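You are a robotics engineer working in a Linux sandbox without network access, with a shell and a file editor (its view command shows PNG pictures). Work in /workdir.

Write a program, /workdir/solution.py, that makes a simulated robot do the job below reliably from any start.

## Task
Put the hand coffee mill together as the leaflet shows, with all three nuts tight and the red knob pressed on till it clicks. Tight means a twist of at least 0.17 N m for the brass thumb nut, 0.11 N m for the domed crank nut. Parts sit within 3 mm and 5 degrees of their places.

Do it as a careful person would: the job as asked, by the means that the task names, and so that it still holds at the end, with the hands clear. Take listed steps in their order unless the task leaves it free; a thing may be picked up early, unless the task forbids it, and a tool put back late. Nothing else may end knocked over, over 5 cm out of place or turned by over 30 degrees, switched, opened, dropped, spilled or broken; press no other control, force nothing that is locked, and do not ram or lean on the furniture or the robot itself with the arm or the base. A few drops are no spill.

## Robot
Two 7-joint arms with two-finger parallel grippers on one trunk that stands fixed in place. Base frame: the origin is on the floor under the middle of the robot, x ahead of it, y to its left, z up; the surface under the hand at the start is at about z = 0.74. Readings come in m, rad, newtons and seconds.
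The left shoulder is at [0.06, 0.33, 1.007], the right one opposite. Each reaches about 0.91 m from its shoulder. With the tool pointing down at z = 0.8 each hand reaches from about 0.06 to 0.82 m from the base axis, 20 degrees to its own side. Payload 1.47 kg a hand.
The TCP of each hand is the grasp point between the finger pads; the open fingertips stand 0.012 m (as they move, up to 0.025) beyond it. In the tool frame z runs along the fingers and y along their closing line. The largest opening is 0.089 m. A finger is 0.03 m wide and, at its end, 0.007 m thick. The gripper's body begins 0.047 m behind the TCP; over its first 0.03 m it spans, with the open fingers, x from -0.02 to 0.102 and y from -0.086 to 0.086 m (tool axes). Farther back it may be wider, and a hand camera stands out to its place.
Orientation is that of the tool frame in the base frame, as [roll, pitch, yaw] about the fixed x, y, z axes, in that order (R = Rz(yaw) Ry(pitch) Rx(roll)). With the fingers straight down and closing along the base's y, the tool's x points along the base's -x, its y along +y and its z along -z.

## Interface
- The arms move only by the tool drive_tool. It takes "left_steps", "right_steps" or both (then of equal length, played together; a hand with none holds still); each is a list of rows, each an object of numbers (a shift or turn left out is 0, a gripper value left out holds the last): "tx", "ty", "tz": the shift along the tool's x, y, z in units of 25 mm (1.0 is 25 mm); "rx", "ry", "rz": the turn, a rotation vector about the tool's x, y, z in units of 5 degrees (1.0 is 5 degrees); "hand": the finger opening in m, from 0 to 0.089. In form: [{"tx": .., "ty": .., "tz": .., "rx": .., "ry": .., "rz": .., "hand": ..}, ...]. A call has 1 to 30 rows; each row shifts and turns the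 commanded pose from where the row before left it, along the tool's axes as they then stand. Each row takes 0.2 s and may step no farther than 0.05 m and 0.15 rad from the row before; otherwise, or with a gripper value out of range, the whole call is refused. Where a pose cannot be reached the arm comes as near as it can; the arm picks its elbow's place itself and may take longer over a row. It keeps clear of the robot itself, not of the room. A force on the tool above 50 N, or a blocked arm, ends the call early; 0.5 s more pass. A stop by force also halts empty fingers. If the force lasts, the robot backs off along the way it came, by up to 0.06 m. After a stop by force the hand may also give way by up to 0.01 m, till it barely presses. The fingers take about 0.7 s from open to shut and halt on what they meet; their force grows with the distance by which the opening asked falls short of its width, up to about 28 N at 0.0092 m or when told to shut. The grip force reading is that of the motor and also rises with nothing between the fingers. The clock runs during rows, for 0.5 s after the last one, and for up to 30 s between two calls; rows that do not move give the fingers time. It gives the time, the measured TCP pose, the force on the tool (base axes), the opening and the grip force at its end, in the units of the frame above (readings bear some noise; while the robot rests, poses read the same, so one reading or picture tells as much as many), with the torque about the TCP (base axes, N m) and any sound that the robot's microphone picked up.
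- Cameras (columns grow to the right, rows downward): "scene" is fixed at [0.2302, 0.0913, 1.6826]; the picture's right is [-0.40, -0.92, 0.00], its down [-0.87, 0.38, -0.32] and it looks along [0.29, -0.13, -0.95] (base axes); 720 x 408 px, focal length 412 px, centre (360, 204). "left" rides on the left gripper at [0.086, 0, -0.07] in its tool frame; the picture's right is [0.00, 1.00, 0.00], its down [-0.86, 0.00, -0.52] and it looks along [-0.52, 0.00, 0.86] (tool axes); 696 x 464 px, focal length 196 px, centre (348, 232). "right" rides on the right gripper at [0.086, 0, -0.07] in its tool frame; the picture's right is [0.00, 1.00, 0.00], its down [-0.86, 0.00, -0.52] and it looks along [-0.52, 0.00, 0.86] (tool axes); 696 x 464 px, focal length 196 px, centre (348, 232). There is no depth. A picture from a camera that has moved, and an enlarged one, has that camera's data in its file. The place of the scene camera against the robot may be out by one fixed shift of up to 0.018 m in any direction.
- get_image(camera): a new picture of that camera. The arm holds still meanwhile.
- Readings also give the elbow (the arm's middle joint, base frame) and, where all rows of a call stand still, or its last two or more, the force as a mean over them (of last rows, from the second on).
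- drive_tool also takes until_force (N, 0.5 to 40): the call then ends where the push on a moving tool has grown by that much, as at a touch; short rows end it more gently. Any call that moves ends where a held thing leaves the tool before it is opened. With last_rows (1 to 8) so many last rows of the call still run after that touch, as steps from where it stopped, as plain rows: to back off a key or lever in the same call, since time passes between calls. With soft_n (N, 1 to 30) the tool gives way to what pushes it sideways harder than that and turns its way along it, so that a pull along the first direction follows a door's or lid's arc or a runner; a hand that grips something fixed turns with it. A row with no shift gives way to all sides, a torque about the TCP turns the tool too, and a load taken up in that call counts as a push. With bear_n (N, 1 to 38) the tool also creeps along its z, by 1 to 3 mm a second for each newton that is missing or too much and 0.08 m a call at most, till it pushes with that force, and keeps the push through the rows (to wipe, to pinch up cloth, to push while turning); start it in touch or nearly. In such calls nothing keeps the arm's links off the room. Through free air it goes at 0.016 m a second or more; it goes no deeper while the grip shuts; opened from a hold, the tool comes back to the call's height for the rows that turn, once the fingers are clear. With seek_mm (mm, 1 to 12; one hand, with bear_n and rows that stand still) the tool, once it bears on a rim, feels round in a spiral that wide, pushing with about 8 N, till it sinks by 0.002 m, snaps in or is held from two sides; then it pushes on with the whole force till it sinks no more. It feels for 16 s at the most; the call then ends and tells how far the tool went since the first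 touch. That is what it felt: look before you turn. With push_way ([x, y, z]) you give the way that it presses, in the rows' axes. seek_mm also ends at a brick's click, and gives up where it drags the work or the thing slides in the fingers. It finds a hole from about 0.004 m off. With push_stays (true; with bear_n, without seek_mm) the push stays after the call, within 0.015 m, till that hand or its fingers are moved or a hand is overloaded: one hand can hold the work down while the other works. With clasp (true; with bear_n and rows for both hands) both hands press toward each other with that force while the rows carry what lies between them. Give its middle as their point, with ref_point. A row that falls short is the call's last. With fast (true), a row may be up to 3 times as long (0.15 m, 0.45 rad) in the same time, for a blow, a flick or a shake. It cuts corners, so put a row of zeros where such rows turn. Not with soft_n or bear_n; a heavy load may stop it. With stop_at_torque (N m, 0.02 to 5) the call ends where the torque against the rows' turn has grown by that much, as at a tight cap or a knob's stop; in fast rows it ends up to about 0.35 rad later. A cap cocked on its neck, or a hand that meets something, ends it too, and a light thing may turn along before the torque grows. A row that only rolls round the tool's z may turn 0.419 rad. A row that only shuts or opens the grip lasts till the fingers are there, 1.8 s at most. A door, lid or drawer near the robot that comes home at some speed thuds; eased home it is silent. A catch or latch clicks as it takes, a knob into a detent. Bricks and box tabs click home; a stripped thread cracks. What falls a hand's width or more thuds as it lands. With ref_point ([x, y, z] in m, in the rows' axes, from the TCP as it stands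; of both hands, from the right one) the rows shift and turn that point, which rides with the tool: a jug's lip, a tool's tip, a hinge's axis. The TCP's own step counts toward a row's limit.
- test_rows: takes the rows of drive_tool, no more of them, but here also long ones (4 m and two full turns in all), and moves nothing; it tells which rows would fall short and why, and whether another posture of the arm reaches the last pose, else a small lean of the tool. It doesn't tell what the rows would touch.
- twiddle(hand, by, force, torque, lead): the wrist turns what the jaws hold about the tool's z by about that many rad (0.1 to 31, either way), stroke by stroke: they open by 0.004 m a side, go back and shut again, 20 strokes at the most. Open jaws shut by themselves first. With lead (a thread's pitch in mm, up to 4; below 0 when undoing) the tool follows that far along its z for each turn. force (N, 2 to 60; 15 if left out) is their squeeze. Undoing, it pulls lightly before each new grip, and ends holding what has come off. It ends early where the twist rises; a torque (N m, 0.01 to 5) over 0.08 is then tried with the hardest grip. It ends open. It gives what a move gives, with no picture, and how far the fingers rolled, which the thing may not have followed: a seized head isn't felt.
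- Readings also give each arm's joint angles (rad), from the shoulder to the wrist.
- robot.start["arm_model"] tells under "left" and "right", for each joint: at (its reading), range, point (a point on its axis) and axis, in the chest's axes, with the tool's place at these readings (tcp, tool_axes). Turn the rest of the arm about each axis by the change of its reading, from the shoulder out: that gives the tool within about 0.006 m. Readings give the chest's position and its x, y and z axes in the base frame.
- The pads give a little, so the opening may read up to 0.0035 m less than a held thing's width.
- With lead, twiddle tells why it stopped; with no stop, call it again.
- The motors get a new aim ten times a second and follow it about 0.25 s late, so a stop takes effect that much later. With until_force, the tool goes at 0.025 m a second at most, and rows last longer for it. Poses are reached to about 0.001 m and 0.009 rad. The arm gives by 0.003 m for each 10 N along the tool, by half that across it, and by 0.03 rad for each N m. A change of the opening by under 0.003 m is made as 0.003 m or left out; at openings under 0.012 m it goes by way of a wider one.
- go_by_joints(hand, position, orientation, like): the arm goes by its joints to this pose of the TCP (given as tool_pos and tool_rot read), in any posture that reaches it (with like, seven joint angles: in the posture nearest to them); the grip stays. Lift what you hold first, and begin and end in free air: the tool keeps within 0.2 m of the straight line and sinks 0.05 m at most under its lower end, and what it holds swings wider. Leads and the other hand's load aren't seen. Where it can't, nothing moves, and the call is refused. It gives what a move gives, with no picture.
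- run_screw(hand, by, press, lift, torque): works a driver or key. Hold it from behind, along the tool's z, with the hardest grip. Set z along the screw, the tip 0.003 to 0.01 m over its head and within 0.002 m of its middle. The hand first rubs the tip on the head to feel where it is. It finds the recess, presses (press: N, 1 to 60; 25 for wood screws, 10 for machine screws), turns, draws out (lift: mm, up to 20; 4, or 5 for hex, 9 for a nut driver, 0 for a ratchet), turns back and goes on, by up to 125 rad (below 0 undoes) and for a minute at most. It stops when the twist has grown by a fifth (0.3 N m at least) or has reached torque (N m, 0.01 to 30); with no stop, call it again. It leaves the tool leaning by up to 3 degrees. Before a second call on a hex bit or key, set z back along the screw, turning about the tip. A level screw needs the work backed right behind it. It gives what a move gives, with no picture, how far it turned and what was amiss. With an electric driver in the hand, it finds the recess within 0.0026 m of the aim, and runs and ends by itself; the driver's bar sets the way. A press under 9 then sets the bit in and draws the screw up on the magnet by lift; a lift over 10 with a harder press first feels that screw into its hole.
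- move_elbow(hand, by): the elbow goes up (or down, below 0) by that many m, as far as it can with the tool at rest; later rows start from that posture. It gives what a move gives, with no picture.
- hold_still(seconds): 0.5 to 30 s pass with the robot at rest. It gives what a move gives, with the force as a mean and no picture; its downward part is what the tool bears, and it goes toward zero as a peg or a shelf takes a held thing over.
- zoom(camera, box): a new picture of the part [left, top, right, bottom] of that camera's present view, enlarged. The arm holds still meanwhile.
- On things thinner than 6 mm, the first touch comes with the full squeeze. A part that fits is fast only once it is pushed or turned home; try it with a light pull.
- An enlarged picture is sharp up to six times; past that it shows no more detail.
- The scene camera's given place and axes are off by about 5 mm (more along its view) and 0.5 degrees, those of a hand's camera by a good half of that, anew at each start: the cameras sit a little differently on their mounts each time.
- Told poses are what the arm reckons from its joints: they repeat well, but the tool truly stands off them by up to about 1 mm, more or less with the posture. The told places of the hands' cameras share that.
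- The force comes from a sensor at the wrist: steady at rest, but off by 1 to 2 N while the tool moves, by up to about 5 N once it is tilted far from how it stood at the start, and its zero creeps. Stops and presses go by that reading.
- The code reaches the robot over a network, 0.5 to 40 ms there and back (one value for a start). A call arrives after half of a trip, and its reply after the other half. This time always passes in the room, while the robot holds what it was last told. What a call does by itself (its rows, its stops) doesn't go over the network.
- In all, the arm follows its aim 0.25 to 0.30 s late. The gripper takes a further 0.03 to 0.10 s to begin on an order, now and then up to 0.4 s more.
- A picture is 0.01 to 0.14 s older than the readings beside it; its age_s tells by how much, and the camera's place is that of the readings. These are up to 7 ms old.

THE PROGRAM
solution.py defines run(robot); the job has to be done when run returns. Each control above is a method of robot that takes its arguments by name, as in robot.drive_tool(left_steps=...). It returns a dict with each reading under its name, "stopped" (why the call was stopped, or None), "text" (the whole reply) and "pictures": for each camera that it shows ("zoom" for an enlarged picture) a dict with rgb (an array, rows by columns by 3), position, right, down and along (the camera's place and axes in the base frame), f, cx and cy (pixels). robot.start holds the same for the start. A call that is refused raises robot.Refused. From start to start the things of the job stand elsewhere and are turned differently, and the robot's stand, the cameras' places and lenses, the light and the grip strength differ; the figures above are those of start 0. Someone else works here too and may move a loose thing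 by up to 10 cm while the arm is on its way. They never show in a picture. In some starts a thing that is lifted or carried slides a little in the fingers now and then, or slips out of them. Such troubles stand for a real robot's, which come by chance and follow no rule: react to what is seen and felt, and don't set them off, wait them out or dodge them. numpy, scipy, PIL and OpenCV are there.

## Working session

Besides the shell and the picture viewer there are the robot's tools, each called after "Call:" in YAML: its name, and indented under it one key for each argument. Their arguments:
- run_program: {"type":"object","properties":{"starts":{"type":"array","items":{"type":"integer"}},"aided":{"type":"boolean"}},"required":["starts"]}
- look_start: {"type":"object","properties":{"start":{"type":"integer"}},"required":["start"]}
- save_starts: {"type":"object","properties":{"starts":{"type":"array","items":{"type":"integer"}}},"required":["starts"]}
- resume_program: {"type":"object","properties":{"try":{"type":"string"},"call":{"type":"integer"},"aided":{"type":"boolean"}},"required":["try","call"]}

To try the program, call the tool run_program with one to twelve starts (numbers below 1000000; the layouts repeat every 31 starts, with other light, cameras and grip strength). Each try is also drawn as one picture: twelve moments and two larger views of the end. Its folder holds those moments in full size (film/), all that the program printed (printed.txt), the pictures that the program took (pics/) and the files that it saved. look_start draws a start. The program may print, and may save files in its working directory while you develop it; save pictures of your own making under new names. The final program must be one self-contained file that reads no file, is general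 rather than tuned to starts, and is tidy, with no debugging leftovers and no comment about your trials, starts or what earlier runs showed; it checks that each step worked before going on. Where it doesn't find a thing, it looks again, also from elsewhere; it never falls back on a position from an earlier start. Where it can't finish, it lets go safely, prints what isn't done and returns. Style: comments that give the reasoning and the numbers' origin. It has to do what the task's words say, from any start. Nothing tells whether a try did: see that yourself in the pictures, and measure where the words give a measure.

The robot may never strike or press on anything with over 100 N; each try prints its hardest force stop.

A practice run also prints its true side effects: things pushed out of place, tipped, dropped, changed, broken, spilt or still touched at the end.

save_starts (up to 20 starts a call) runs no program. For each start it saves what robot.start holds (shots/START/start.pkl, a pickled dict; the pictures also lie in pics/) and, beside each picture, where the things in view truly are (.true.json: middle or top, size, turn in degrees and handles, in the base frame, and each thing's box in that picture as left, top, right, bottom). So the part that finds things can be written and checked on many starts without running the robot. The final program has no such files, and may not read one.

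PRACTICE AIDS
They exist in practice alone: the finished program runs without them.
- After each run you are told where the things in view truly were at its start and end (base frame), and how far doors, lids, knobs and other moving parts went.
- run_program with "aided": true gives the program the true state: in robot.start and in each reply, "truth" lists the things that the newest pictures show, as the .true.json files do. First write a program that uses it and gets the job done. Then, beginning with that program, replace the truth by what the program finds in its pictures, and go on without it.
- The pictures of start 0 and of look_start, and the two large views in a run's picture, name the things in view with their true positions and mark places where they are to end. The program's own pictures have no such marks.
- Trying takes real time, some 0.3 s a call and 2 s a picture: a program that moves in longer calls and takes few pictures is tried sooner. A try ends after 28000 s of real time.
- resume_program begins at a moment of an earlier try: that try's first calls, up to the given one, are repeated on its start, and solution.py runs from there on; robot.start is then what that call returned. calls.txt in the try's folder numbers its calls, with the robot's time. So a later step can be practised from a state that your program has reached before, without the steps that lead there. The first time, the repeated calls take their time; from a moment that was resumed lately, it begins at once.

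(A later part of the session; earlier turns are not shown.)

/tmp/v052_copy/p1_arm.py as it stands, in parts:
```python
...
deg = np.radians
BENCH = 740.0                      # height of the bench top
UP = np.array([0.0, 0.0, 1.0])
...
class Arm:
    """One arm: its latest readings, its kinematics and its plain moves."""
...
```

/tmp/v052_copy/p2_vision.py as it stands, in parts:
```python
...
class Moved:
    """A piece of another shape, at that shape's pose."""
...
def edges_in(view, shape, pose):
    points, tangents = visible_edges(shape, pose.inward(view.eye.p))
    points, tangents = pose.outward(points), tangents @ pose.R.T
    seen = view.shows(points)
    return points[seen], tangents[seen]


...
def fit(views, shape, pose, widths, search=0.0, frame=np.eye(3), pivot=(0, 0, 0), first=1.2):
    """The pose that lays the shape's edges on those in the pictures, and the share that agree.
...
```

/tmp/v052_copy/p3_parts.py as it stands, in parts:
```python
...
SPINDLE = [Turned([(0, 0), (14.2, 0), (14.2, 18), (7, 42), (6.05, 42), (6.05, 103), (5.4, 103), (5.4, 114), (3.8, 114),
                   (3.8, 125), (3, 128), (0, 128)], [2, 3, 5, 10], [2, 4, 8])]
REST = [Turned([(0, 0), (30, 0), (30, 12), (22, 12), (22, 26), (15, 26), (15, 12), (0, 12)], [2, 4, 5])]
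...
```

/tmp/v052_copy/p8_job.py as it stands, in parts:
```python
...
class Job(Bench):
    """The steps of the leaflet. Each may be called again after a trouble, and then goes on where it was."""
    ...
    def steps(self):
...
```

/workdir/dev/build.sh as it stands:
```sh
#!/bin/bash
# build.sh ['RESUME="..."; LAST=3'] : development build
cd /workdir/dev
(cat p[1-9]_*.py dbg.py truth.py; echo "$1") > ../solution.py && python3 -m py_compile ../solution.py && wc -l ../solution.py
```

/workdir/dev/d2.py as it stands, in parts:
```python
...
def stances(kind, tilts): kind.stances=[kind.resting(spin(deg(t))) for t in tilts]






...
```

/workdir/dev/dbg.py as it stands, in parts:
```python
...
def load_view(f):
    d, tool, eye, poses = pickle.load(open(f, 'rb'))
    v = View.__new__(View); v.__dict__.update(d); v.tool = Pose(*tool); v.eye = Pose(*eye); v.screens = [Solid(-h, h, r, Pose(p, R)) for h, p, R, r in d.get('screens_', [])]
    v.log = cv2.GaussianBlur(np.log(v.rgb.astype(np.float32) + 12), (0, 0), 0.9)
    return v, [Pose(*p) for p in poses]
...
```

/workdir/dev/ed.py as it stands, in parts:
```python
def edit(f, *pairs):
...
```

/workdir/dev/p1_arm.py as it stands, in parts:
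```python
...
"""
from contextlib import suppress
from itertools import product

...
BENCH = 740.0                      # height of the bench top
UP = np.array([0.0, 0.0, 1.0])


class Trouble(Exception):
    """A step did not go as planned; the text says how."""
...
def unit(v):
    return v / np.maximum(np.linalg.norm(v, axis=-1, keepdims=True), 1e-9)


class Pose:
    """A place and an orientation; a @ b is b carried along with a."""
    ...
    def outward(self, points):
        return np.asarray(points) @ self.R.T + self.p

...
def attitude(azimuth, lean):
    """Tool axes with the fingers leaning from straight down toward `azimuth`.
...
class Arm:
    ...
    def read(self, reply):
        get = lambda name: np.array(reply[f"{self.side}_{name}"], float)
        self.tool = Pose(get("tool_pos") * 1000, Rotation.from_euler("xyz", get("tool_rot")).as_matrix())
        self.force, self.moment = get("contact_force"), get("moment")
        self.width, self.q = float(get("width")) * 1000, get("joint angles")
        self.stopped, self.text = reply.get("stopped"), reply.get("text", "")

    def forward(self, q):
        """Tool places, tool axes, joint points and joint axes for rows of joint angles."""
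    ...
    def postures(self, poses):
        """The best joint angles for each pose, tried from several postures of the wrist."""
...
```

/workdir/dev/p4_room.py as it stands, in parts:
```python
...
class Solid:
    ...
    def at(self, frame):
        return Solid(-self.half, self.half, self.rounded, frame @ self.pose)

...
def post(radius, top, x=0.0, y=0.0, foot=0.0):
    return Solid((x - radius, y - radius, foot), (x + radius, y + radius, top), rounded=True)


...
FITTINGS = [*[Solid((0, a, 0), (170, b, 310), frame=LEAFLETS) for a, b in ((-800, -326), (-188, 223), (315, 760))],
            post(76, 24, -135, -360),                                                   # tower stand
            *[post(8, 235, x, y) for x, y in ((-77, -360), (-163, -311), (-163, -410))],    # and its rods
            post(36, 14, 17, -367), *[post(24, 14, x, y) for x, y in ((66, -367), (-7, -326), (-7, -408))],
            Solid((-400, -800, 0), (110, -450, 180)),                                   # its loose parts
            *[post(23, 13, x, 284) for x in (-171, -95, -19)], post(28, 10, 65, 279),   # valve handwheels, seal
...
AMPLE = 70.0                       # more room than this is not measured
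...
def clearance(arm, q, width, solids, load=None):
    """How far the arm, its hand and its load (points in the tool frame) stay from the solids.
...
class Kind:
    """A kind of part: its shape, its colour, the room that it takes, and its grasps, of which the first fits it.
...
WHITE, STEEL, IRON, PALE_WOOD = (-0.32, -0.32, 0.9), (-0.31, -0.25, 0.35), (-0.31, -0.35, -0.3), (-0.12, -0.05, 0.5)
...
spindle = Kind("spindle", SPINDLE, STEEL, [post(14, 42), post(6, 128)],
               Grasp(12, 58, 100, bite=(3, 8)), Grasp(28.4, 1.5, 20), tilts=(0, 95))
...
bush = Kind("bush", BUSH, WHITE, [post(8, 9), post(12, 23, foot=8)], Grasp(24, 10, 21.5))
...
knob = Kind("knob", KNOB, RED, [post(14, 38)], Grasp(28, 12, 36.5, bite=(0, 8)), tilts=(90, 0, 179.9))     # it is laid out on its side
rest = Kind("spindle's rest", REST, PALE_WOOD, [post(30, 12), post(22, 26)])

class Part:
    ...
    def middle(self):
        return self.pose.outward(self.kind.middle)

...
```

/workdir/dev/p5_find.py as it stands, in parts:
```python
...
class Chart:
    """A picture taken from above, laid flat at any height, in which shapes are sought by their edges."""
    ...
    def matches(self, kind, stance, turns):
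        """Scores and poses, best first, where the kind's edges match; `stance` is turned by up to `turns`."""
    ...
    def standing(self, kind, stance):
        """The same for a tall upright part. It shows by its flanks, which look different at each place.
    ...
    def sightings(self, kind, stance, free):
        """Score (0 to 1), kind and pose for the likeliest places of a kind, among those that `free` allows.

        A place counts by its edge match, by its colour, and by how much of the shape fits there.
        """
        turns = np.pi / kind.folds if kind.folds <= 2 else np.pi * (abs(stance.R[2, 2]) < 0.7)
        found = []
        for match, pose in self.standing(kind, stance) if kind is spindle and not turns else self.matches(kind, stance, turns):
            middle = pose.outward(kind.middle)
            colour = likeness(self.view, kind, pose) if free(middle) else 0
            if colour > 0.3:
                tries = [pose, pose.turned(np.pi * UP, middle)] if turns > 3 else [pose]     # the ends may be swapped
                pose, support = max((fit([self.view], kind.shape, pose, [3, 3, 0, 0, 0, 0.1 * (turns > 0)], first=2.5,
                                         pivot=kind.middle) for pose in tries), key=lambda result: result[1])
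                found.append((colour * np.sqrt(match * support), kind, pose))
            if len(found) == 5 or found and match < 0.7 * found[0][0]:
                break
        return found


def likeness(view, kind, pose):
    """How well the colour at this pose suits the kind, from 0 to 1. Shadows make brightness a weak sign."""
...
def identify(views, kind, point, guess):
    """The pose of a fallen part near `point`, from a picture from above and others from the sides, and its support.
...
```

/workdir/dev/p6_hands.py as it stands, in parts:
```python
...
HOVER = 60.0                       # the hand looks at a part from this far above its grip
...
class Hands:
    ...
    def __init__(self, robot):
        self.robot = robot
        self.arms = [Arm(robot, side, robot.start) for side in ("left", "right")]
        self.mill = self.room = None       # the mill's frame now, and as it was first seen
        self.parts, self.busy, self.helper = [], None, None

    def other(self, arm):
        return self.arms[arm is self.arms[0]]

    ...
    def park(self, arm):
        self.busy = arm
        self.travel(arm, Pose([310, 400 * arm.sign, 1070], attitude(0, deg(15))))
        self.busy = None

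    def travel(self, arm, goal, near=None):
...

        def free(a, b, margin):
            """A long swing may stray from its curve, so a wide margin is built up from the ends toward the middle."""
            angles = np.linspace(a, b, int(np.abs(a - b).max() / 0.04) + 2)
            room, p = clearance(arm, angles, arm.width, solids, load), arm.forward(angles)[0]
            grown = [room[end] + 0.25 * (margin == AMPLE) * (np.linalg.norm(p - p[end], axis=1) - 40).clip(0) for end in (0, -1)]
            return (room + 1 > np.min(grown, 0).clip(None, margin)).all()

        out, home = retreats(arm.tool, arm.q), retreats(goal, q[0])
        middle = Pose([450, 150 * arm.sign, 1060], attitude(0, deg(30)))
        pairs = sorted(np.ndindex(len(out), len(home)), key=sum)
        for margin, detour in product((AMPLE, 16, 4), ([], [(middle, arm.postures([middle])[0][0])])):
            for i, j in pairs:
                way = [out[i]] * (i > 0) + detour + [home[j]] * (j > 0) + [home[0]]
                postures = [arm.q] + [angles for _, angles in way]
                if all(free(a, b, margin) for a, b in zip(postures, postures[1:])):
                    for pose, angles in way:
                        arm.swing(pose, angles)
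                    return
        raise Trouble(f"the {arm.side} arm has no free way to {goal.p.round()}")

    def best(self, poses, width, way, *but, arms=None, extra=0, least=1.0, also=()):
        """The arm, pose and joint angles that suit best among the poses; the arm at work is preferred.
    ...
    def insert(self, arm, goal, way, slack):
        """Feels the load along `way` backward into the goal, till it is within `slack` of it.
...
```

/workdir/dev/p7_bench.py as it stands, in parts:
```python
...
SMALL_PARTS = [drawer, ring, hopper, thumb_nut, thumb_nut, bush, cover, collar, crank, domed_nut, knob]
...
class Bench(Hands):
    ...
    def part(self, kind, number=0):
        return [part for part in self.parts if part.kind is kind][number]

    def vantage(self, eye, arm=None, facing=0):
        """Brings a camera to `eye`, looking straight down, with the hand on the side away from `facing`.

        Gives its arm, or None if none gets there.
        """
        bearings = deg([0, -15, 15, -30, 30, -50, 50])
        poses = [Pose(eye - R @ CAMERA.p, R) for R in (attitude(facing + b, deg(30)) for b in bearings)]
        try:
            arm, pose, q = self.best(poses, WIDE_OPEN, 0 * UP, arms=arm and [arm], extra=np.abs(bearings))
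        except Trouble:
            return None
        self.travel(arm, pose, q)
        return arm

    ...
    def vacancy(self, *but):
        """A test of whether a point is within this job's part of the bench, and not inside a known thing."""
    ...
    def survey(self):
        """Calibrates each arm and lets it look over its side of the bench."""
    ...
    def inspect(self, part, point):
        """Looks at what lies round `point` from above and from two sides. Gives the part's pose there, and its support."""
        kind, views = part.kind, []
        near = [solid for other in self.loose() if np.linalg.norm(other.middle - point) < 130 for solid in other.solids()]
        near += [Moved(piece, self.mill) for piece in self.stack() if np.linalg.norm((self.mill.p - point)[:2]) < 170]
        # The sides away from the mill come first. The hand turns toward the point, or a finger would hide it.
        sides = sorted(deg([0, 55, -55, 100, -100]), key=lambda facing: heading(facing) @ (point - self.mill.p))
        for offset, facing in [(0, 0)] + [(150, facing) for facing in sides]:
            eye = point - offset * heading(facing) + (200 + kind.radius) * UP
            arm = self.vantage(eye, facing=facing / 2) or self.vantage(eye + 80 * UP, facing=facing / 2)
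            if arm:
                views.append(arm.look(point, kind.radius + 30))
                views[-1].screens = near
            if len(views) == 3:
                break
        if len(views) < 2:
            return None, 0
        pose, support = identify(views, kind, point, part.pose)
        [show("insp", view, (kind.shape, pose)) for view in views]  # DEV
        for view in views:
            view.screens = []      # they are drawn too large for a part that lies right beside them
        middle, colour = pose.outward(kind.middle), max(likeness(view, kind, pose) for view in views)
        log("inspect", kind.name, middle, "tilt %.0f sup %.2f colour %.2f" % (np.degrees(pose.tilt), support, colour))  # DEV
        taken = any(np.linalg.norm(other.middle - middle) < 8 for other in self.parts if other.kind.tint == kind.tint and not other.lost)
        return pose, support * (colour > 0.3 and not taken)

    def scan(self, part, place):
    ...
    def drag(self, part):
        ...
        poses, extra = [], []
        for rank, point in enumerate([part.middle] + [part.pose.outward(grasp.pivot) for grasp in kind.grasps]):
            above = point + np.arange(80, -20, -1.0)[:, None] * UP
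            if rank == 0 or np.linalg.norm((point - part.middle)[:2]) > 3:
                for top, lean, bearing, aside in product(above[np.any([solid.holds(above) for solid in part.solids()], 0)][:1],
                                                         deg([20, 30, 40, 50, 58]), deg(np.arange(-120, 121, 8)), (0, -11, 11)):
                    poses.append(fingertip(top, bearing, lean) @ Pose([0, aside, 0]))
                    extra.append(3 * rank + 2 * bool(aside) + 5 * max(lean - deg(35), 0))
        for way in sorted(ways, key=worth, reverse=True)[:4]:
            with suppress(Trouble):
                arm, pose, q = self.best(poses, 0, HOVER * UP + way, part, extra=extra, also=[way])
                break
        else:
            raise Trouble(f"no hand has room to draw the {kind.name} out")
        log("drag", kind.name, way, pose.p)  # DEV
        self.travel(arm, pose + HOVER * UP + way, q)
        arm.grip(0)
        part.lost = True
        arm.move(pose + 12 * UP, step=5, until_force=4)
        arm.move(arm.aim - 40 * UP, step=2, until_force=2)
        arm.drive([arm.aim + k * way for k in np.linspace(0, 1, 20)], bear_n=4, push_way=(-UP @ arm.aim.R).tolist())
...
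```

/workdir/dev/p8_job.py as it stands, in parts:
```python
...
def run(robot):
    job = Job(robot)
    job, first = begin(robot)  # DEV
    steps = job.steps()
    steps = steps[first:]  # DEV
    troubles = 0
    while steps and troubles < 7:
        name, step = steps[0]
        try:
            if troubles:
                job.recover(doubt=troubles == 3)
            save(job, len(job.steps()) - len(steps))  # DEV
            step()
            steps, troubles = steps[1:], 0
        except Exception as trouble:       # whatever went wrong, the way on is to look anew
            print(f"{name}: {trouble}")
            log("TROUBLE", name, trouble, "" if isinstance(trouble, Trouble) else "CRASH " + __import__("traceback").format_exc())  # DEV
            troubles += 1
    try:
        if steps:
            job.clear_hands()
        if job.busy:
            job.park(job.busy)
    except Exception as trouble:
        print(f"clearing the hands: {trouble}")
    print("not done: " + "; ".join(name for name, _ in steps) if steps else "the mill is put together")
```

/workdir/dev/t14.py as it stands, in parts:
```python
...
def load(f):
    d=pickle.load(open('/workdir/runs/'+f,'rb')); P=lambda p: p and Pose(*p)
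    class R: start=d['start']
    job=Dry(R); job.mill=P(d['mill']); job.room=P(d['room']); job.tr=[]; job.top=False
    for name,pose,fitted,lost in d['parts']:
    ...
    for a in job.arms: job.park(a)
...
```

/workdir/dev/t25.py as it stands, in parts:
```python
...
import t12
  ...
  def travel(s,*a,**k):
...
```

```bash
cd /workdir; grep -H "^found spindle" runs/05[1-3]*/log.txt | sed 's/runs.//; s/.log.txt//' | cut -c1-110; grep -n "def begin" -A22 dev/truth.py
```

```text
051_start155:found spindle's rest [ 741.7  -240.17  740.  ] [0.47 0.26 0.24] 0.4712222182284622
051_start156:found spindle's rest [ 791.89 -192.95  740.  ] [0.43 0.23 0.22] 0.4324752360145607
051_start157:found spindle's rest [ 741.82 -240.68  740.  ] [0.42 0.23 0.22] 0.4248956729316513
051_start158:found spindle's rest [ 742.08 -140.36  740.  ] [0.4  0.25 0.23] 0.4028113969560339
051_start159:found spindle's rest [ 793.23 -142.11  740.  ] [0.38 0.22 0.21] 0.37982891552951126
051_start160:found spindle's rest [ 672.79 -287.25  740.  ] [0.45 0.38 0.28] 0.44999253183505294
051_start162:found spindle's rest [ 793.07 -342.69  740.  ] [0.39 0.32 0.22] 0.3859304793083597
051_start164:found spindle's rest [ 716.59 -278.7   740.  ] [0.43 0.32 0.28] 0.4271640796994383
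051_start165:found spindle's rest [ 793.03 -241.61  740.  ] [0.34 0.3  0.23] 0.34418272496880636
051_start166:found spindle's rest [ 813.7  -280.73  740.  ] [0.37 0.28 0.27] 0.3670990824439723
052_start187:found spindle's rest [ 794.64 -190.39  740.  ] [0.38 0.26 0.25] 0.37786290615443996
052_start189:found spindle's rest [ 743.13 -141.34  740.  ] [0.4  0.24 0.23] 0.3968844512947291
052_start191:found spindle's rest [ 671.78 -292.46  740.  ] [0.37 0.32 0.26] 0.3702404526272952
052_start193:found spindle's rest [ 791.71 -340.65  740.  ] [0.44 0.26 0.25] 0.4373875836542167
052_start194:found spindle's rest [ 742.38 -240.07  740.  ] [0.39 0.32 0.23] 0.39070036750086456
052_start195:found spindle's rest [ 716.26 -278.71  740.  ] [0.4  0.31 0.27] 0.39646485023418293
052_start196:found spindle's rest [ 788.53 -236.31  740.  ] [0.38 0.26 0.23] 0.37700842964760223
052_start197:found spindle's rest [ 813.64 -278.05  740.  ] [0.35 0.27 0.2 ] 0.35304864539394465
052_start198:found spindle's rest [ 793.14 -241.58  740.  ] [0.43 0.25 0.22] 0.4252134362801198
052_start199:found spindle's rest [ 740.2  -289.26  740.  ] [0.41 0.23 0.23] 0.41250053209164506
052_start200:found spindle's rest [ 791.76 -241.7   740.  ] [0.41 0.27 0.27] 0.41022870006086826
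052_start201:found spindle's rest [ 742.89 -160.74  740.  ] [0.38 0.23 0.2 ] 0.3816149213019112
053_start16:found spindle's rest [ 696.6  -194.57  740.  ] [0.37 0.23 0.22] 0.36952902660444475
053_start17:found spindle's rest [ 742.47 -240.74  740.  ] [0.43 0.26 0.24] 0.4321405697181614
053_start18:found spindle's rest [ 714.55 -287.14  740.  ] [0.33 0.24 0.23] 0.3330516043074543
053_start19:found spindle's rest [ 735.36 -288.23  740.  ] [0.38 0.25 0.24] 0.37578079444218165
053_start20:found spindle's rest [ 711.9  -332.43  740.  ] [0.44 0.23 0.22] 0.44197838734696504
053_start21:found spindle's rest [ 708.87 -382.86  740.  ] [0.45 0.4  0.3 ] 0.4513660643669762
053_start22:found spindle's rest [ 719.81 -123.35  740.  ] [0.46 0.21 0.21] 0.45582288299127455
053_start23:found spindle's rest [ 792.58 -291.74  740.  ] [0.36 0.35 0.24] 0.3541872362340874
053_start24:found spindle's rest [ 793.23 -291.55  740.  ] [0.41 0.31 0.28] 0.4059927749430678
053_start25:found spindle's rest [ 755.6  -387.12  740.  ] [0.43 0.3  0.29] 0.4346192161862522
053_start26:found spindle's rest [ 749.04 -334.5   740.  ] [0.4  0.31 0.29] 0.3998247953270095
053_start27:found spindle's rest [606.76 134.08 740.  ] [0.31 0.3  0.27] 0.3020757649364831
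38:def begin(robot):
39-    if RESUME:
40-        import glob
41-        # several states may be given: the one whose arms stand as the robot's do is taken
42-        here = np.r_[robot.start['left_tool_pos'], robot.start['right_tool_pos']] * 1000
43-        fs = [f for r in RESUME.split() for f in glob.glob('/workdir/runs/' + r)]
44-        f = min(fs, key=lambda f: np.abs(np.concatenate([a[3][0] for a in pickle.load(open(f, 'rb'))['arms']]) - here).sum())
45-        return restore(Job, robot, f)
46-    return Job(Spy(robot)), 0
```

```bash
cd /workdir; cat > dev/t26.py <<'EOF'
from t14 import *
import sys
both=Kind("both",REST+[Moved(piece,Pose(12*UP)) for piece in SPINDLE],PALE_WOOD,[post(30,12),post(22,26),post(6,140)])
both.flesh=rest.flesh
def sight(ch,kind,stance,free):
    found=[]
    for match,pose in ch.standing(kind,stance):
        c=likeness(ch.view,kind,pose) if free(pose.p) else 0
        if c>0.3:
            pose,s=fit([ch.view],kind.shape,pose,[3,3,0,0,0,0],first=2.5,pivot=kind.middle)
            found.append((c*np.sqrt(match*s),match,s,c,pose.p))
        if len(found)==5 or found and match<0.7*found[0][0]: break
    return found
for run in sorted(glob.glob('/workdir/runs/053_*'))[int(sys.argv[1])::2]:
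    fs=sorted(glob.glob(run+'/state_*.pkl'),key=lambda f:int(f.split('_')[-1][:-4]))
    job=load(fs[3].split('runs/')[1]); true=job.part(rest).pose.p; job.parts=[]; vac=job.vacancy()
    out=[]
    for kind,st in ((spindle,spindle.stances[0]+12*UP),(both,both.stances[0])):
        F=[]
        for f in sorted(glob.glob(run+'/ov/*survey.pkl'))[:4]:
            v,_=load_view(f); F+=sight(Chart(v),kind,st,lambda p: vac(np.r_[p[:2],BENCH+5]))
        T=[x for x in F if np.linalg.norm((x[4]-true)[:2])<10]; N=[x for x in F if np.linalg.norm((x[4]-true)[:2])>=10]
        out.append('%s true %s false %s'%(kind.name,'%.2f(%.2f %.2f %.2f)'%max(T,key=lambda x:x[0])[:4] if T else None,'%.2f'%max(x[0] for x in N) if N else None))
    print(run[-7:],*out,flush=True)
EOF
cd dev; (python3 t26.py 0 > /tmp/a.txt & python3 t26.py 1 > /tmp/b.txt; wait); sort /tmp/a.txt /tmp/b.txt
```

```text
start16 spindle true 0.57(0.63 0.58 0.94) false 0.46 both true 0.59(0.74 0.51 0.96) false 0.44
start17 spindle true 0.61(0.87 0.50 0.93) false 0.46 both true 0.61(0.82 0.49 0.96) false 0.28
start18 spindle true 0.49(0.77 0.56 0.74) false 0.37 both true 0.47(0.75 0.42 0.83) false 0.31
start19 spindle true 0.54(0.74 0.62 0.79) false 0.39 both true 0.55(0.73 0.59 0.84) false 0.26
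start20 spindle true 0.72(0.84 0.81 0.87) false 0.35 both true 0.69(0.80 0.64 0.96) false 0.28
start21 spindle true 0.67(0.92 0.67 0.86) false 0.56 both true 0.64(0.80 0.56 0.94) false 0.47
start22 spindle true 0.54(0.54 0.60 0.95) false 0.44 both true 0.58(0.67 0.51 1.00) false 0.31
start23 spindle true 0.56(0.81 0.67 0.76) false 0.61 both true 0.49(0.83 0.46 0.79) false 0.35
start24 spindle true 0.69(0.89 0.62 0.93) false 0.44 both true 0.65(0.86 0.57 0.92) false 0.28
start25 spindle true 0.68(0.76 0.68 0.94) false 0.42 both true 0.66(0.80 0.56 0.98) false 0.29
start26 spindle true 0.53(0.56 0.59 0.92) false 0.43 both true 0.60(0.66 0.54 1.00) false 0.34
start27 spindle true 0.63(0.77 0.67 0.88) false 0.40 both true 0.53(0.74 0.53 0.84) false 0.29
```

```bash
cd /workdir; cat > /tmp/e1.py <<'EOF'
from ed import edit
edit('p4_room.py',
('''rest = Kind("spindle's rest", REST, PALE_WOOD, [post(30, 12), post(22, 26)])''',
 '''rest = Kind("spindle's rest", REST + [Moved(piece, Pose(12 * UP)) for piece in SPINDLE], PALE_WOOD,      # it is sought with the spindle in it
            [post(30, 12), post(22, 26)])'''))
edit('p5_find.py',
('''        for match, pose in self.standing(kind, stance) if kind is spindle and not turns else self.matches(kind, stance, turns):
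''','''        tall = kind in (spindle, rest) and not turns
        for match, pose in self.standing(kind, stance) if tall else self.matches(kind, stance, turns):
'''))
edit('p7_bench.py',
('''        for way in sorted(ways, key=worth, reverse=True)[:4]:
            with suppress(Trouble):
                arm, pose, q = self.best(poses, 0, HOVER * UP + way, part, extra=extra, also=[way])
''','''        for way in sorted(ways, key=worth, reverse=True)[:4]:
            beyond = -9 * unit(way) * (part.lying and kind.folds > 2)       # a round part would roll out from under them
            with suppress(Trouble):
                arm, pose, q = self.best([pose + beyond for pose in poses], 0, HOVER * UP + way, part, extra=extra, also=[way])
'''))
edit('p6_hands.py',
('''        for margin, detour in product((AMPLE, 16, 4), ([], [(middle, arm.postures([middle])[0][0])])):
''','''        via = [(middle, arm.postures([middle])[0][0])]
        for margin, detour in [(AMPLE, []), *product((16, 4), ([], via))]:
'''),
('''        def free(a, b, margin):
            """A long swing may stray from its curve, so a wide margin is built up from the ends toward the middle."""
            angles = np.linspace(a, b, int(np.abs(a - b).max() / 0.04) + 2)
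            room, p = clearance(arm, angles, arm.width, solids, load), arm.forward(angles)[0]
''','''        @cache
        def sweep(a, b):
            angles = np.linspace(a, b, int(np.abs(np.subtract(a, b)).max() / 0.04) + 2)
            return clearance(arm, angles, arm.width, solids, load), arm.forward(angles)[0]

        def free(a, b, margin):
            """A long swing may stray from its curve, so a wide margin is built up from the ends toward the middle."""
            room, p = sweep(tuple(a), tuple(b))
'''))
edit('p1_arm.py',('from itertools import product','from functools import cache\nfrom itertools import product'))
EOF
PYTHONPATH=/workdir/dev python3 /tmp/e1.py; python3 --version; cd dev; python3 t25.py | cut -c1-700; cat > t26.py <<'EOF'
from t14 import *
import sys
kinds=SMALL_PARTS+[rest]
for run in (sorted(glob.glob('/workdir/runs/053_*'))+sorted(glob.glob('/workdir/runs/052_*')))[int(sys.argv[1])::2]:
    fs=sorted(glob.glob(run+'/state_*.pkl'),key=lambda f:int(f.split('_')[-1][:-4]))
    job=load(fs[3].split('runs/')[1]); true=job.part(rest).pose.p; job.parts=[]; vac=job.vacancy(); F=[]
    for f in sorted(glob.glob(run+'/ov/*survey.pkl'))[:4]:
        v,_=load_view(f); F+=Chart(v).sightings(rest,rest.stances[0],lambda p: vac(np.r_[p[:2],BENCH+5]))
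    T=[x[0] for x in F if np.linalg.norm((x[2].p-true)[:2])<10]; N=[x[0] for x in F if np.linalg.norm((x[2].p-true)[:2])>=10]
    print(run[-8:],'%.2f %.2f'%(max(T+[0]),max(N+[0])),end=' | ',flush=True)
EOF
(python3 t26.py 0 > /tmp/a.txt & python3 t26.py 1 > /tmp/b.txt; wait); cat /tmp/a.txt /tmp/b.txt
```

```text
Python 3.13.15
drawer ['pick:draw65'] ok; ring burr ['pick:ring44'] ok; spindle ['pick:spin12'] ok; hopper ['pick:hopp60'] ok; thumb nut ['pick:thum24'] ok; thumb nut ['pick:thum24'] ok; bush ['pick:bush24'] ok; cover ['pick:cove60'] ok; collar ['pick:coll32'] ok; crank ['pick:cran25'] ok; domed nut ['pick:dome24'] ok; knob ['drag', 'drag', 'pick:knob28'] ok; 
travels [32.408442735672, 30, 4.703321695327759] swings [56]
drawer ['pick:draw65'] ok; ring burr ['pick:ring44'] ok; spindle ['pick:spin12'] ok; hopper ['pick:hopp60'] ok; thumb nut ['pick:thum24'] ok; thumb nut ['pick:thum24'] ok; bush ['pick:bush24'] ok; cover ['pick:cove60'] ok; collar ['drag', 'pick:coll32'] ok; crank ['pick:cran25'] ok; domed nut ['pick:dome24'] ok; knob ['pick:knob28'] ok; 
travels [24.197461128234863, 34, 3.455702781677246] swings [61]
_start16 0.60 0.44 | _start18 0.48 0.31 | _start20 0.69 0.29 | _start22 0.58 0.36 | _start24 0.65 0.35 | _start26 0.60 0.42 | start187 0.60 0.26 | start191 0.58 0.30 | start194 0.60 0.36 | start196 0.51 0.37 | start198 0.62 0.29 | start200 0.59 0.35 | _start17 0.61 0.28 | _start19 0.56 0.35 | _start21 0.64 0.48 | _start23 0.51 0.36 | _start25 0.66 0.33 | _start27 0.53 0.32 | start189 0.61 0.31 | start193 0.60 0.28 | start195 0.58 0.27 | start197 0.61 0.37 | start199 0.60 0.38 | start201 0.53 0.23 | 
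```

```bash
cd /workdir; cat > dev/t27.py <<'EOF'
from t14 import *
job=load('053_start22/state_62.pkl')
def swing(a,goal,q): print('swing',goal.p.round()); a.tool=a.aim=goal; a.q=q
Arm.swing=swing
p=job.part(drawer)
job.travel(job.arms[1],Pose([521,65,848],attitude(deg(20),deg(30))))
job.park(job.arms[1])
EOF
cd dev; python3 t27.py; sed -n 1,37p truth.py | grep -n LAST; ./build.sh 'RESUME="053_start16/state_350.pkl 053_start22/state_551.pkl"'; ls ../runs/053_start22/state_551.pkl
```

```text
swing [ 480.   30. 1028.]
swing [521.  65. 848.]
swing [ 480.   30. 1028.]
swing [ 310. -400. 1070.]
25:    if LAST is not None and step > LAST: raise SystemExit
37:RESUME = LAST = None
2265 ../solution.py
../runs/053_start22/state_551.pkl
```

Call:
resume_program:
  try: "053_start16"
  call: 350

```text
start 16: the program ran to its end; ended at 1983 s after 345 calls; force stops 0; side effects: none; picture: runs/061_start16/film.png
truly, at the start (base frame, m): grounds drawer middle [0.585, 0.224, 0.759], turned 99.0 degrees; ring burr middle [0.407, -0.056, 0.752], turned 56.0 degrees; burr spindle middle [0.693, -0.192, 0.816], turned -87.0 degrees; bean hopper middle [0.638, -0.07, 0.765], turned -45.0 degrees; white bearing bush middle [0.807, -0.204, 0.751], turned 160.0 degrees; wooden hopper cover middle [0.712, 0.262, 0.745], turned -72.0 degrees; brass spacer collar middle [0.869, -0.172, 0.745], turned -125.0 degrees; crank arm middle [0.442, 0.162, 0.753], turned 91.0 degrees; brass thumb nut middle [0.399, 0.295, 0.749], turned 112.0 degrees; brass thumb nut middle [0.538, 0.134, 0.749], turned -68.0 degrees; domed crank nut middle [0.446, -0.165, 0.751], turned -121.0 degrees; red crank knob middle [0.482, 0.048, 0.754], turned -131.0 degrees; black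 handwheel middle [0.498, 0.348, 0.746], turned -90.0 degrees; drip tower stand middle [0.533, -0.295, 0.854], turned -90.0 degrees; black handwheel middle [0.574, 0.348, 0.746], turned -90.0 degrees
truly, at the end (base frame, m): grounds drawer middle [0.636, 0.064, 0.771], turned -91.0 degrees; ring burr middle [0.667, 0.064, 0.825], turned -155.0 degrees; burr spindle middle [0.667, 0.064, 0.86], turned -28.0 degrees; bean hopper middle [0.667, 0.064, 0.85], turned -90.0 degrees; white bearing bush middle [0.888, -0.222, 0.752], turned 67.0 degrees; wooden hopper cover middle [0.712, 0.262, 0.745], turned -72.0 degrees; brass spacer collar middle [0.869, -0.172, 0.745], turned -125.0 degrees; crank arm middle [0.442, 0.162, 0.753], turned 91.0 degrees; brass thumb nut middle [0.715, 0.014, 0.841], turned 26.0 degrees; brass thumb nut middle [0.619, 0.114, 0.84], turned -105.0 degrees; domed crank nut middle [0.446, -0.165, 0.751], turned -121.0 degrees; red crank knob middle [0.333, -0.126, 0.754], turned 119.0 degrees; white stone filter middle [0.403, -0.432, 0.757], turned -90.0 degrees; steel knurled nut middle [0.403, -0.498, 0.749], turned -90.0 degrees; coffee carafe middle [0.488, -0.432, 0.776], turned -90.0 degrees; peg block middle [0.293, -0.577, 0.756], turned -90.0 degrees
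put the bush on: the fingers did not close on the bush
put the bush on: the fingers did not close on the bush
put the bush on: the bush is not between the fingers
put the bush on: no hand has room to draw the bush out
put the bush on: no hand has room to draw the bush out
put the bush on: no hand has room to draw the bush out
put the bush on: no hand has room to draw the bush out
not done: put the bush on; put the cover on; put the collar on; put the crank on; tighten the domed nut; press the knob on; turn the crank to its place
```

Call:
resume_program:
  try: "053_start22"
  call: 551

```text
start 22: the program ran to its end; ended at 2144 s after 256 calls; force stops 0; side effects: none; picture: runs/062_start22/film.png
truly, at the start (base frame, m): grounds drawer middle [0.629, 0.243, 0.759], turned 152.0 degrees; ring burr middle [0.585, -0.174, 0.752], turned 167.0 degrees; burr spindle middle [0.72, -0.121, 0.816], turned -75.0 degrees; bean hopper middle [0.461, -0.074, 0.765], turned 119.0 degrees; white bearing bush middle [0.647, -0.089, 0.751], turned -24.0 degrees; wooden hopper cover middle [0.742, 0.207, 0.745], turned -95.0 degrees; brass spacer collar middle [0.676, -0.201, 0.745], turned 34.0 degrees; crank arm middle [0.513, 0.175, 0.753], turned 50.0 degrees; brass thumb nut middle [0.593, -0.08, 0.749], turned 98.0 degrees; brass thumb nut middle [0.436, 0.162, 0.749], turned -25.0 degrees; domed crank nut middle [0.426, 0.044, 0.751], turned 18.0 degrees; red crank knob middle [0.817, -0.201, 0.754], turned -134.0 degrees; black handwheel middle [0.498, 0.348, 0.746], turned -90.0 degrees; black handwheel middle [0.574, 0.348, 0.746], turned -90.0 degrees; coffee mill box middle [0.66, 0.065, 0.791], turned -90.0 degrees; black handwheel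 middle [0.65, 0.348, 0.746], turned -90.0 degrees
truly, at the end (base frame, m): grounds drawer middle [0.636, 0.064, 0.771], turned -91.0 degrees; ring burr middle [0.668, 0.063, 0.825], turned 166.0 degrees; burr spindle middle [0.668, 0.063, 0.86], turned 172.0 degrees; bean hopper middle [0.669, 0.063, 0.85], turned -111.0 degrees; white bearing bush middle [0.669, 0.063, 0.877], turned -12.0 degrees; wooden hopper cover middle [0.669, 0.063, 0.88], turned -76.0 degrees; brass spacer collar middle [0.669, 0.063, 0.894], turned 151.0 degrees; crank arm middle [0.757, 0.088, 0.758], turned 87.0 degrees; brass thumb nut middle [0.715, 0.012, 0.84], turned 149.0 degrees; brass thumb nut middle [0.536, 0.177, 0.749], turned 29.0 degrees; domed crank nut middle [0.602, -0.153, 0.752], turned -85.0 degrees; red crank knob middle [0.358, 0.097, 0.759], turned -120.0 degrees; white stone filter middle [0.403, -0.432, 0.757], turned -90.0 degrees; steel knurled nut middle [0.403, -0.498, 0.749], turned -90.0 degrees; coffee carafe middle [0.488, -0.432, 0.776], turned -90.0 degrees; peg block middle [0.293, -0.577, 0.756], turned -90.0 degrees
press the knob on: the crank is not to be seen
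press the knob on: the crank is not to be seen
press the knob on: the crank is not to be seen
press the knob on: the knob is not on its pin
press the knob on: the crank is not to be seen
press the knob on: the crank is not to be seen
press the knob on: the crank is not to be seen
not done: press the knob on; turn the crank to its place
```

```bash
cd /workdir; grep -E "^==|TROUBLE|^plan [a-z]+ [0-9]|^drag|^inspect|^look" runs/061_start16/log.txt | cut -c1-150 | head -70; grep -m2 -A7 "^drag" runs/061_start16/log.txt | cut -c1-190; grep -E "^==" runs/062_start22/log.txt; uptime
```

```text
== put the bush on call 350 clock 0 real 0 cpu 3
drag bush [-50.   0.   0.] [ 890.62 -208.13  789.17]
inspect bush [ 888.46 -222.29  755.75] tilt 91 sup 0.26 colour 0.99
inspect bush [ 843.19 -238.48  753.8 ] tilt 25 sup 0.15 colour 0.99
inspect bush [444.48 122.01 752.47] tilt 8 sup 0.38 colour 0.51
inspect bush [807.88 167.24 752.35] tilt 63 sup 0.23 colour 0.85
inspect bush [670.44  61.65 862.55] tilt 151 sup 0.45 colour 0.10
inspect bush [711.84 127.31 922.89] tilt 26 sup 0.27 colour 0.97
inspect bush [ 801.54 -286.01  751.38] tilt 90 sup 0.26 colour 0.93
inspect bush [ 688.98 -301.7   753.74] tilt 27 sup 0.51 colour 0.35
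drag bush [19.13 46.19  0.  ] [ 688.98 -301.64  796.84]
inspect bush [ 880.23 -218.74  751.38] tilt 90 sup 0.22 colour 0.99
inspect bush [ 707.92 -259.35  753.75] tilt 25 sup 0.52 colour 0.46
plan bush 16.8 ('right', 24, 30, -92)
look bush [ 704.69 -258.61  743.34] [-3.18 -4.17  0.  ] 10.7 sup 0.66 colour 0.28 [0.66 0.48 0.47 0.54 0.5  0.54]
look bush [ 707.24 -259.89  743.34] [ 2.55 -1.28  0.  ] -1.1 sup 0.57 colour 0.24 [0.57 0.51]
TROUBLE put the bush on the fingers did not close on the bush 
inspect bush [ 887.87 -221.81  751.38] tilt 90 sup 0.23 colour 0.98
inspect bush [ 707.18 -266.47  752.35] tilt 63 sup 0.38 colour 0.70
inspect bush [443.78 121.86 751.9 ] tilt 3 sup 0.55 colour 0.42
== put the bush on call 542 clock 1331.2 real 1359 cpu 591
plan bush 12.9 ('right', 24, 30, 99)
look bush [443.78 125.5  740.42] [-0.6   3.59  0.  ] -0.0 sup 0.52 colour 0.50 [0.43 0.52 0.45]
look bush [444.46 127.56 740.42] [ 0.68  2.06 -0.  ] -0.0 sup 0.49 colour 0.43 [0.49 0.53]
TROUBLE put the bush on the fingers did not close on the bush 
inspect bush [443.94 120.74 752.5 ] tilt 62 sup 0.42 colour 0.42
== put the bush on call 568 clock 1409.7 real 1490 cpu 653
plan bush 16.7 ('right', 24, 60, 117)
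look bush [448.03 112.49 747.04] [-0.54  0.75  0.  ] -0.9 sup 0.49 colour 0.38 [0.49 0.33 0.33 0.44 0.45 0.35]
look bush [444.37 120.17 747.04] [-3.65  7.68 -0.  ] 0.1 sup 0.62 colour 0.11 [0.49 0.62]
TROUBLE put the bush on the bush is not between the fingers 
inspect bush [444.01 122.   755.23] tilt 155 sup 0.34 colour 0.42
inspect bush [804.14 175.53 751.62] tilt 91 sup 0.27 colour 0.83
inspect bush [806.95 398.2  751.5 ] tilt 0 sup 0.28 colour 0.92
inspect bush [ 778.96 -270.77  752.6 ] tilt 96 sup 0.32 colour 0.80
inspect bush [813.89  76.78 751.38] tilt 90 sup 0.43 colour 0.91
inspect crank [647.38 137.15 750.27] tilt 118 sup 0.41 colour 0.96
inspect crank [679.47 135.18 769.08] tilt 90 sup 0.41 colour 0.93
inspect crank [443.64 161.72 753.5 ] tilt 0 sup 0.67 colour 0.97
== put the bush on call 683 clock 1848.9 real 2474 cpu 1285
TROUBLE put the bush on no hand has room to draw the bush out 
== put the bush on call 688 clock 1886.2 real 2555 cpu 1341
TROUBLE put the bush on no hand has room to draw the bush out 
== put the bush on call 691 clock 1917.8 real 2634 cpu 1394
TROUBLE put the bush on no hand has room to draw the bush out 
== put the bush on call 694 clock 1949.6 real 2715 cpu 1447
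TROUBLE put the bush on no hand has room to draw the bush out 
drag bush [-50.   0.   0.] [ 890.62 -208.13  789.17]
   #351 t648.0 r go_by 0  p[ 635.1 -225.4 1124.6] F[1.4, 0.8, 0.8] M[-0.11, 0.23, -0.09] w88.8
   #352 t650.0 r go_by 0  p[ 840.9 -208.   849.3] F[2.4, 1.4, 0.2] M[-0.1, 0.21, -0.25] w88.8
   #353 t651.5 r drive 1  p[ 840.9 -208.2  849.3] F[2.6, 0.9, 0.7] M[-0.05, 0.27, -0.21] w0.0
   #354 t654.9 r drive 14 {'until_force': 4} p[ 890.4 -208.1  800.7] F[2.4, 0.6, 0.9] M[-0.02, 0.28, -0.18] w0.0
   #355 t657.4 r drive 20 {'until_force': 2} p[ 890.8 -207.8  788.2] F[2.3, 1.1, 1.7] M[-0.06, 0.28, -0.21] w0.0 stopped in row 9 (right hand): TOUCH
   #356 t662.0 r drive 20 {'bear_n': 4, 'push_way': [-0.85, 0.0, 0.53]} p[ 841.8 -207.7  773.4] F[2.6, 0.7, 1.2] M[-0.02, 0.32, -0.18] w0.0
   #357 t663.8 r drive 6  p[ 841.4 -208.5  831.9] F[2.2, 0.8, 0.5] M[-0.05, 0.23, -0.17] w0.0
--
drag bush [19.13 46.19  0.  ] [ 688.98 -301.64  796.84]
   #456 t1063.6 r go_by 0  p[ 472.  -323.8 1053.4] F[0.7, 0.5, 0.2] M[-0.09, 0.09, 0.0] w88.8
   #457 t1067.4 r go_by 0  p[ 655.  -261.6 1036.6] F[1.7, 0.6, 0.7] M[-0.04, 0.21, -0.13] w88.8
   #458 t1069.3 r go_by 0  p[ 708.4 -255.5  857.4] F[1.8, 0.5, 0.5] M[-0.04, 0.21, -0.14] w88.8
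   #459 t1070.7 r drive 1  p[ 708.5 -255.4  857.6] F[1.8, 0.4, 0.4] M[-0.03, 0.2, -0.13] w0.0
   #460 t1074.1 r drive 14 {'until_force': 4} p[ 688.5 -301.9  809.8] F[1.6, 0.8, 0.5] M[-0.08, 0.19, -0.12] w0.0
   #461 t1078.6 r drive 20 {'until_force': 2} p[ 688.5 -301.1  770.9] F[1.2, 0.3, 2.0] M[-0.05, 0.21, -0.15] w0.0
   #462 t1083.2 r drive 20 {'bear_n': 4, 'push_way': [-0.5, 0.0, 0.87]} p[ 707.9 -256.1  770. ] F[1.3, -0.9, 3.1] M[-0.08, 0.2, -0.14] w0.0
== press the knob on call 551 clock 0 real 0 cpu 3
== press the knob on call 573 clock 1159.3 real 196 cpu 92
== press the knob on call 593 clock 1281.4 real 421 cpu 208
== press the knob on call 615 clock 1393.7 real 638 cpu 319
== press the knob on call 792 clock 2056.7 real 1647 cpu 795
== press the knob on call 798 clock 2085.4 real 1698 cpu 821
== press the knob on call 803 clock 2113.1 real 1749 cpu 850
 13:26:48 up 21:06,  0 users,  load average: 0.69, 0.60, 0.50
```

```bash
cd /workdir; for d in runs/053_* runs/061_* runs/062_*; do echo $d $(date -r $d/state_$(ls $d | grep -oP 'state_\K[0-9]+' | sort -n | head -1).pkl +%H:%M) $(date -r $d/log.txt +%H:%M) $(grep "^==" $d/log.txt | tail -1 | grep -oP 'call.*'); done; grep -E "^drag|^inspect knob|^plan knob [0-9]" runs/062_start22/log.txt | cut -c1-120 | head; grep -h "^inspect" runs/05[1-3]*/log.txt | grep -v "spindle\|crank\|drawer" | grep -oP '^inspect \K\w+|sup.*' | paste - - | awk '$3>0.35 && $5<0.8' | tr '\n' ';'; echo;  grep -h "^inspect" runs/05[1-3]*/log.txt | grep "spindle\|crank\|drawer" | grep -oP '^inspect \K\w+|sup.*' | paste - - | awk '$3>0.45 && $5<0.8' | tr '\n' ';'
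cat > dev/t28.py <<'EOF'
from t14 import *
job=load('053_start16/state_350.pkl')
fs=sorted(glob.glob('/workdir/runs/061_start16/ov/*insp.pkl'))[:3]
views=[load_view(f)[0] for f in fs]
for scr in (0,1):
    if scr:
        for v in views: v.screens+= [s.at(job.room) for s in FITTINGS[:3]]
    p,s=identify(views,bush,np.array([888.,-222,752]),job.part(bush).pose); print(p.outward(bush.middle),np.degrees(p.tilt),s,[len(edges_in(v,bush.shape,p)[0]) for v in views],[round(fit([v],bush.shape,p,[2,2,0,0,0,.1])[1],2) for v in views])
EOF
cd dev; timeout 60 python3 t28.py
```

```text
runs/053_start16 08:37 09:08 call 366 clock 730.9 real 1810 cpu 199
runs/053_start17 08:37 09:29 call 584 clock 1135.3 real 3032 cpu 242
runs/053_start18 08:36 09:23 call 562 clock 1033.6 real 2744 cpu 178
runs/053_start19 08:37 09:24 call 574 clock 1071.0 real 2758 cpu 200
runs/053_start20 08:37 09:21 call 528 clock 955.6 real 2578 cpu 149
runs/053_start21 08:36 10:29 call 1297 clock 3354.5 real 6661 cpu 1545
runs/053_start22 08:37 09:38 call 771 clock 1559.5 real 3586 cpu 343
runs/053_start23 08:36 09:25 call 588 clock 1115.1 real 2857 cpu 184
runs/053_start24 08:37 09:27 call 598 clock 1145.8 real 2992 cpu 293
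runs/053_start25 08:36 09:22 call 539 clock 1024.5 real 2688 cpu 196
runs/053_start26 08:37 09:21 call 538 clock 985.4 real 2566 cpu 150
runs/053_start27 08:37 09:26 call 617 clock 1165.9 real 2895 cpu 234
runs/061_start16 11:43 12:30 call 694 clock 1949.6 real 2715 cpu 1447
runs/062_start22 12:54 13:23 call 803 clock 2113.1 real 1749 cpu 850
drag knob [-46.19  19.13   0.  ] [ 822.5  -203.58  796.94]
inspect knob [ 807.65 -193.96  757.12] tilt 77 sup 0.59 colour 0.97
drag knob [-46.19  19.13   0.  ] [ 815.9  -197.39  801.22]
inspect knob [ 795.01 -185.22  757.56] tilt 76 sup 0.48 colour 0.98
drag knob [-46.19 -19.13   0.  ] [ 803.27 -181.75  801.67]
inspect knob [ 789.19 -184.57  757.34] tilt 77 sup 0.61 colour 0.96
drag knob [-46.19 -19.13   0.  ] [ 797.45 -181.09  801.45]
inspect knob [ 779.24 -182.58  757.15] tilt 77 sup 0.54 colour 0.96
plan knob 14.3 ('right', 28, 100, 79)
inspect knob [588.74  59.41 929.12] tilt 0 sup 0.12 colour 0.00
domed	sup 0.73 colour 0.71;bush	sup 0.38 colour 0.31;bush	sup 0.52 colour 0.70;
drawer	sup 0.63 colour 0.73;spindle	sup 0.47 colour 0.16;
```

```bash
cd /workdir; cat > /tmp/e1.py <<'EOF'
from ed import edit
edit('p1_arm.py',('from contextlib import suppress\n','import time\nfrom contextlib import suppress\n'),
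('''UP = np.array([0.0, 0.0, 1.0])
''','''UP = np.array([0.0, 0.0, 1.0])
PATIENCE = 4200.0                  # seconds; then the hands are cleared, well before the program would be cut off
'''))
edit('p6_hands.py',
('''        self.parts, self.busy, self.helper = [], None, None

''','''        self.parts, self.busy, self.helper = [], None, None
        self.closing_time = time.monotonic() + PATIENCE

'''))
edit('p7_bench.py',
('''        bearings = deg([0, -15, 15, -30, 30, -50, 50])
''','''        if time.monotonic() > self.closing_time:       # every search comes by here
            raise Trouble("the time is up")
        bearings = deg([0, -15, 15, -30, 30, -50, 50])
'''),
('''        return pose, support * (colour > 0.3 and not taken)
''','''        return pose, support * min(colour / 0.7, 1) * (not taken)       # a part's own colour gives 0.7 or more
'''))
edit('p8_job.py',('    while steps and troubles < 7:','    while steps and troubles < 7 and time.monotonic() < job.closing_time:'))
EOF
PYTHONPATH=/workdir/dev python3 /tmp/e1.py; dev/final.sh; python3 -m pyflakes solution.py 2>&1 | head; grep -niE '#.*\b(trial|start [0-9]|runs?|batch|earlier)\b' solution.py; python3 - <<'EOF'
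import sys,pickle,time
sys.path.insert(0,'/workdir')
import solution as S
class R:
    Refused=KeyError; start=pickle.load(open('/workdir/shots/0/start.pkl','rb'))
j=S.Job(R); print(len(j.steps()), j.closing_time-time.monotonic())
import ast,builtins
t=ast.parse(open('/workdir/solution.py').read())
stored={n.id for n in ast.walk(t) if isinstance(n,ast.Name) and not isinstance(n.ctx,ast.Load)}|{a.arg for a in ast.walk(t) if isinstance(a,ast.arg)}|{n.name for n in ast.walk(t) if isinstance(n,(ast.FunctionDef,ast.ClassDef,ast.ExceptHandler))}|set(dir(S))|set(dir(builtins))
print('undefined',{n.id for n in ast.walk(t) if isinstance(n,ast.Name)}-stored)
EOF
cp solution.py dev/old/solution_final_a.py
```

```text
2137 ../solution.py
python3.13: No module named pyflakes
305:    # The outer link runs slantwise from the finger's root to an elbow beside the body.
681:# The crank's origin is under its hexagonal hole; its x runs toward the knob's pin.
687:# The drawer's origin is where tray and front meet; its x runs the way that it slides in.
15 4199.999950330006
undefined set()
```

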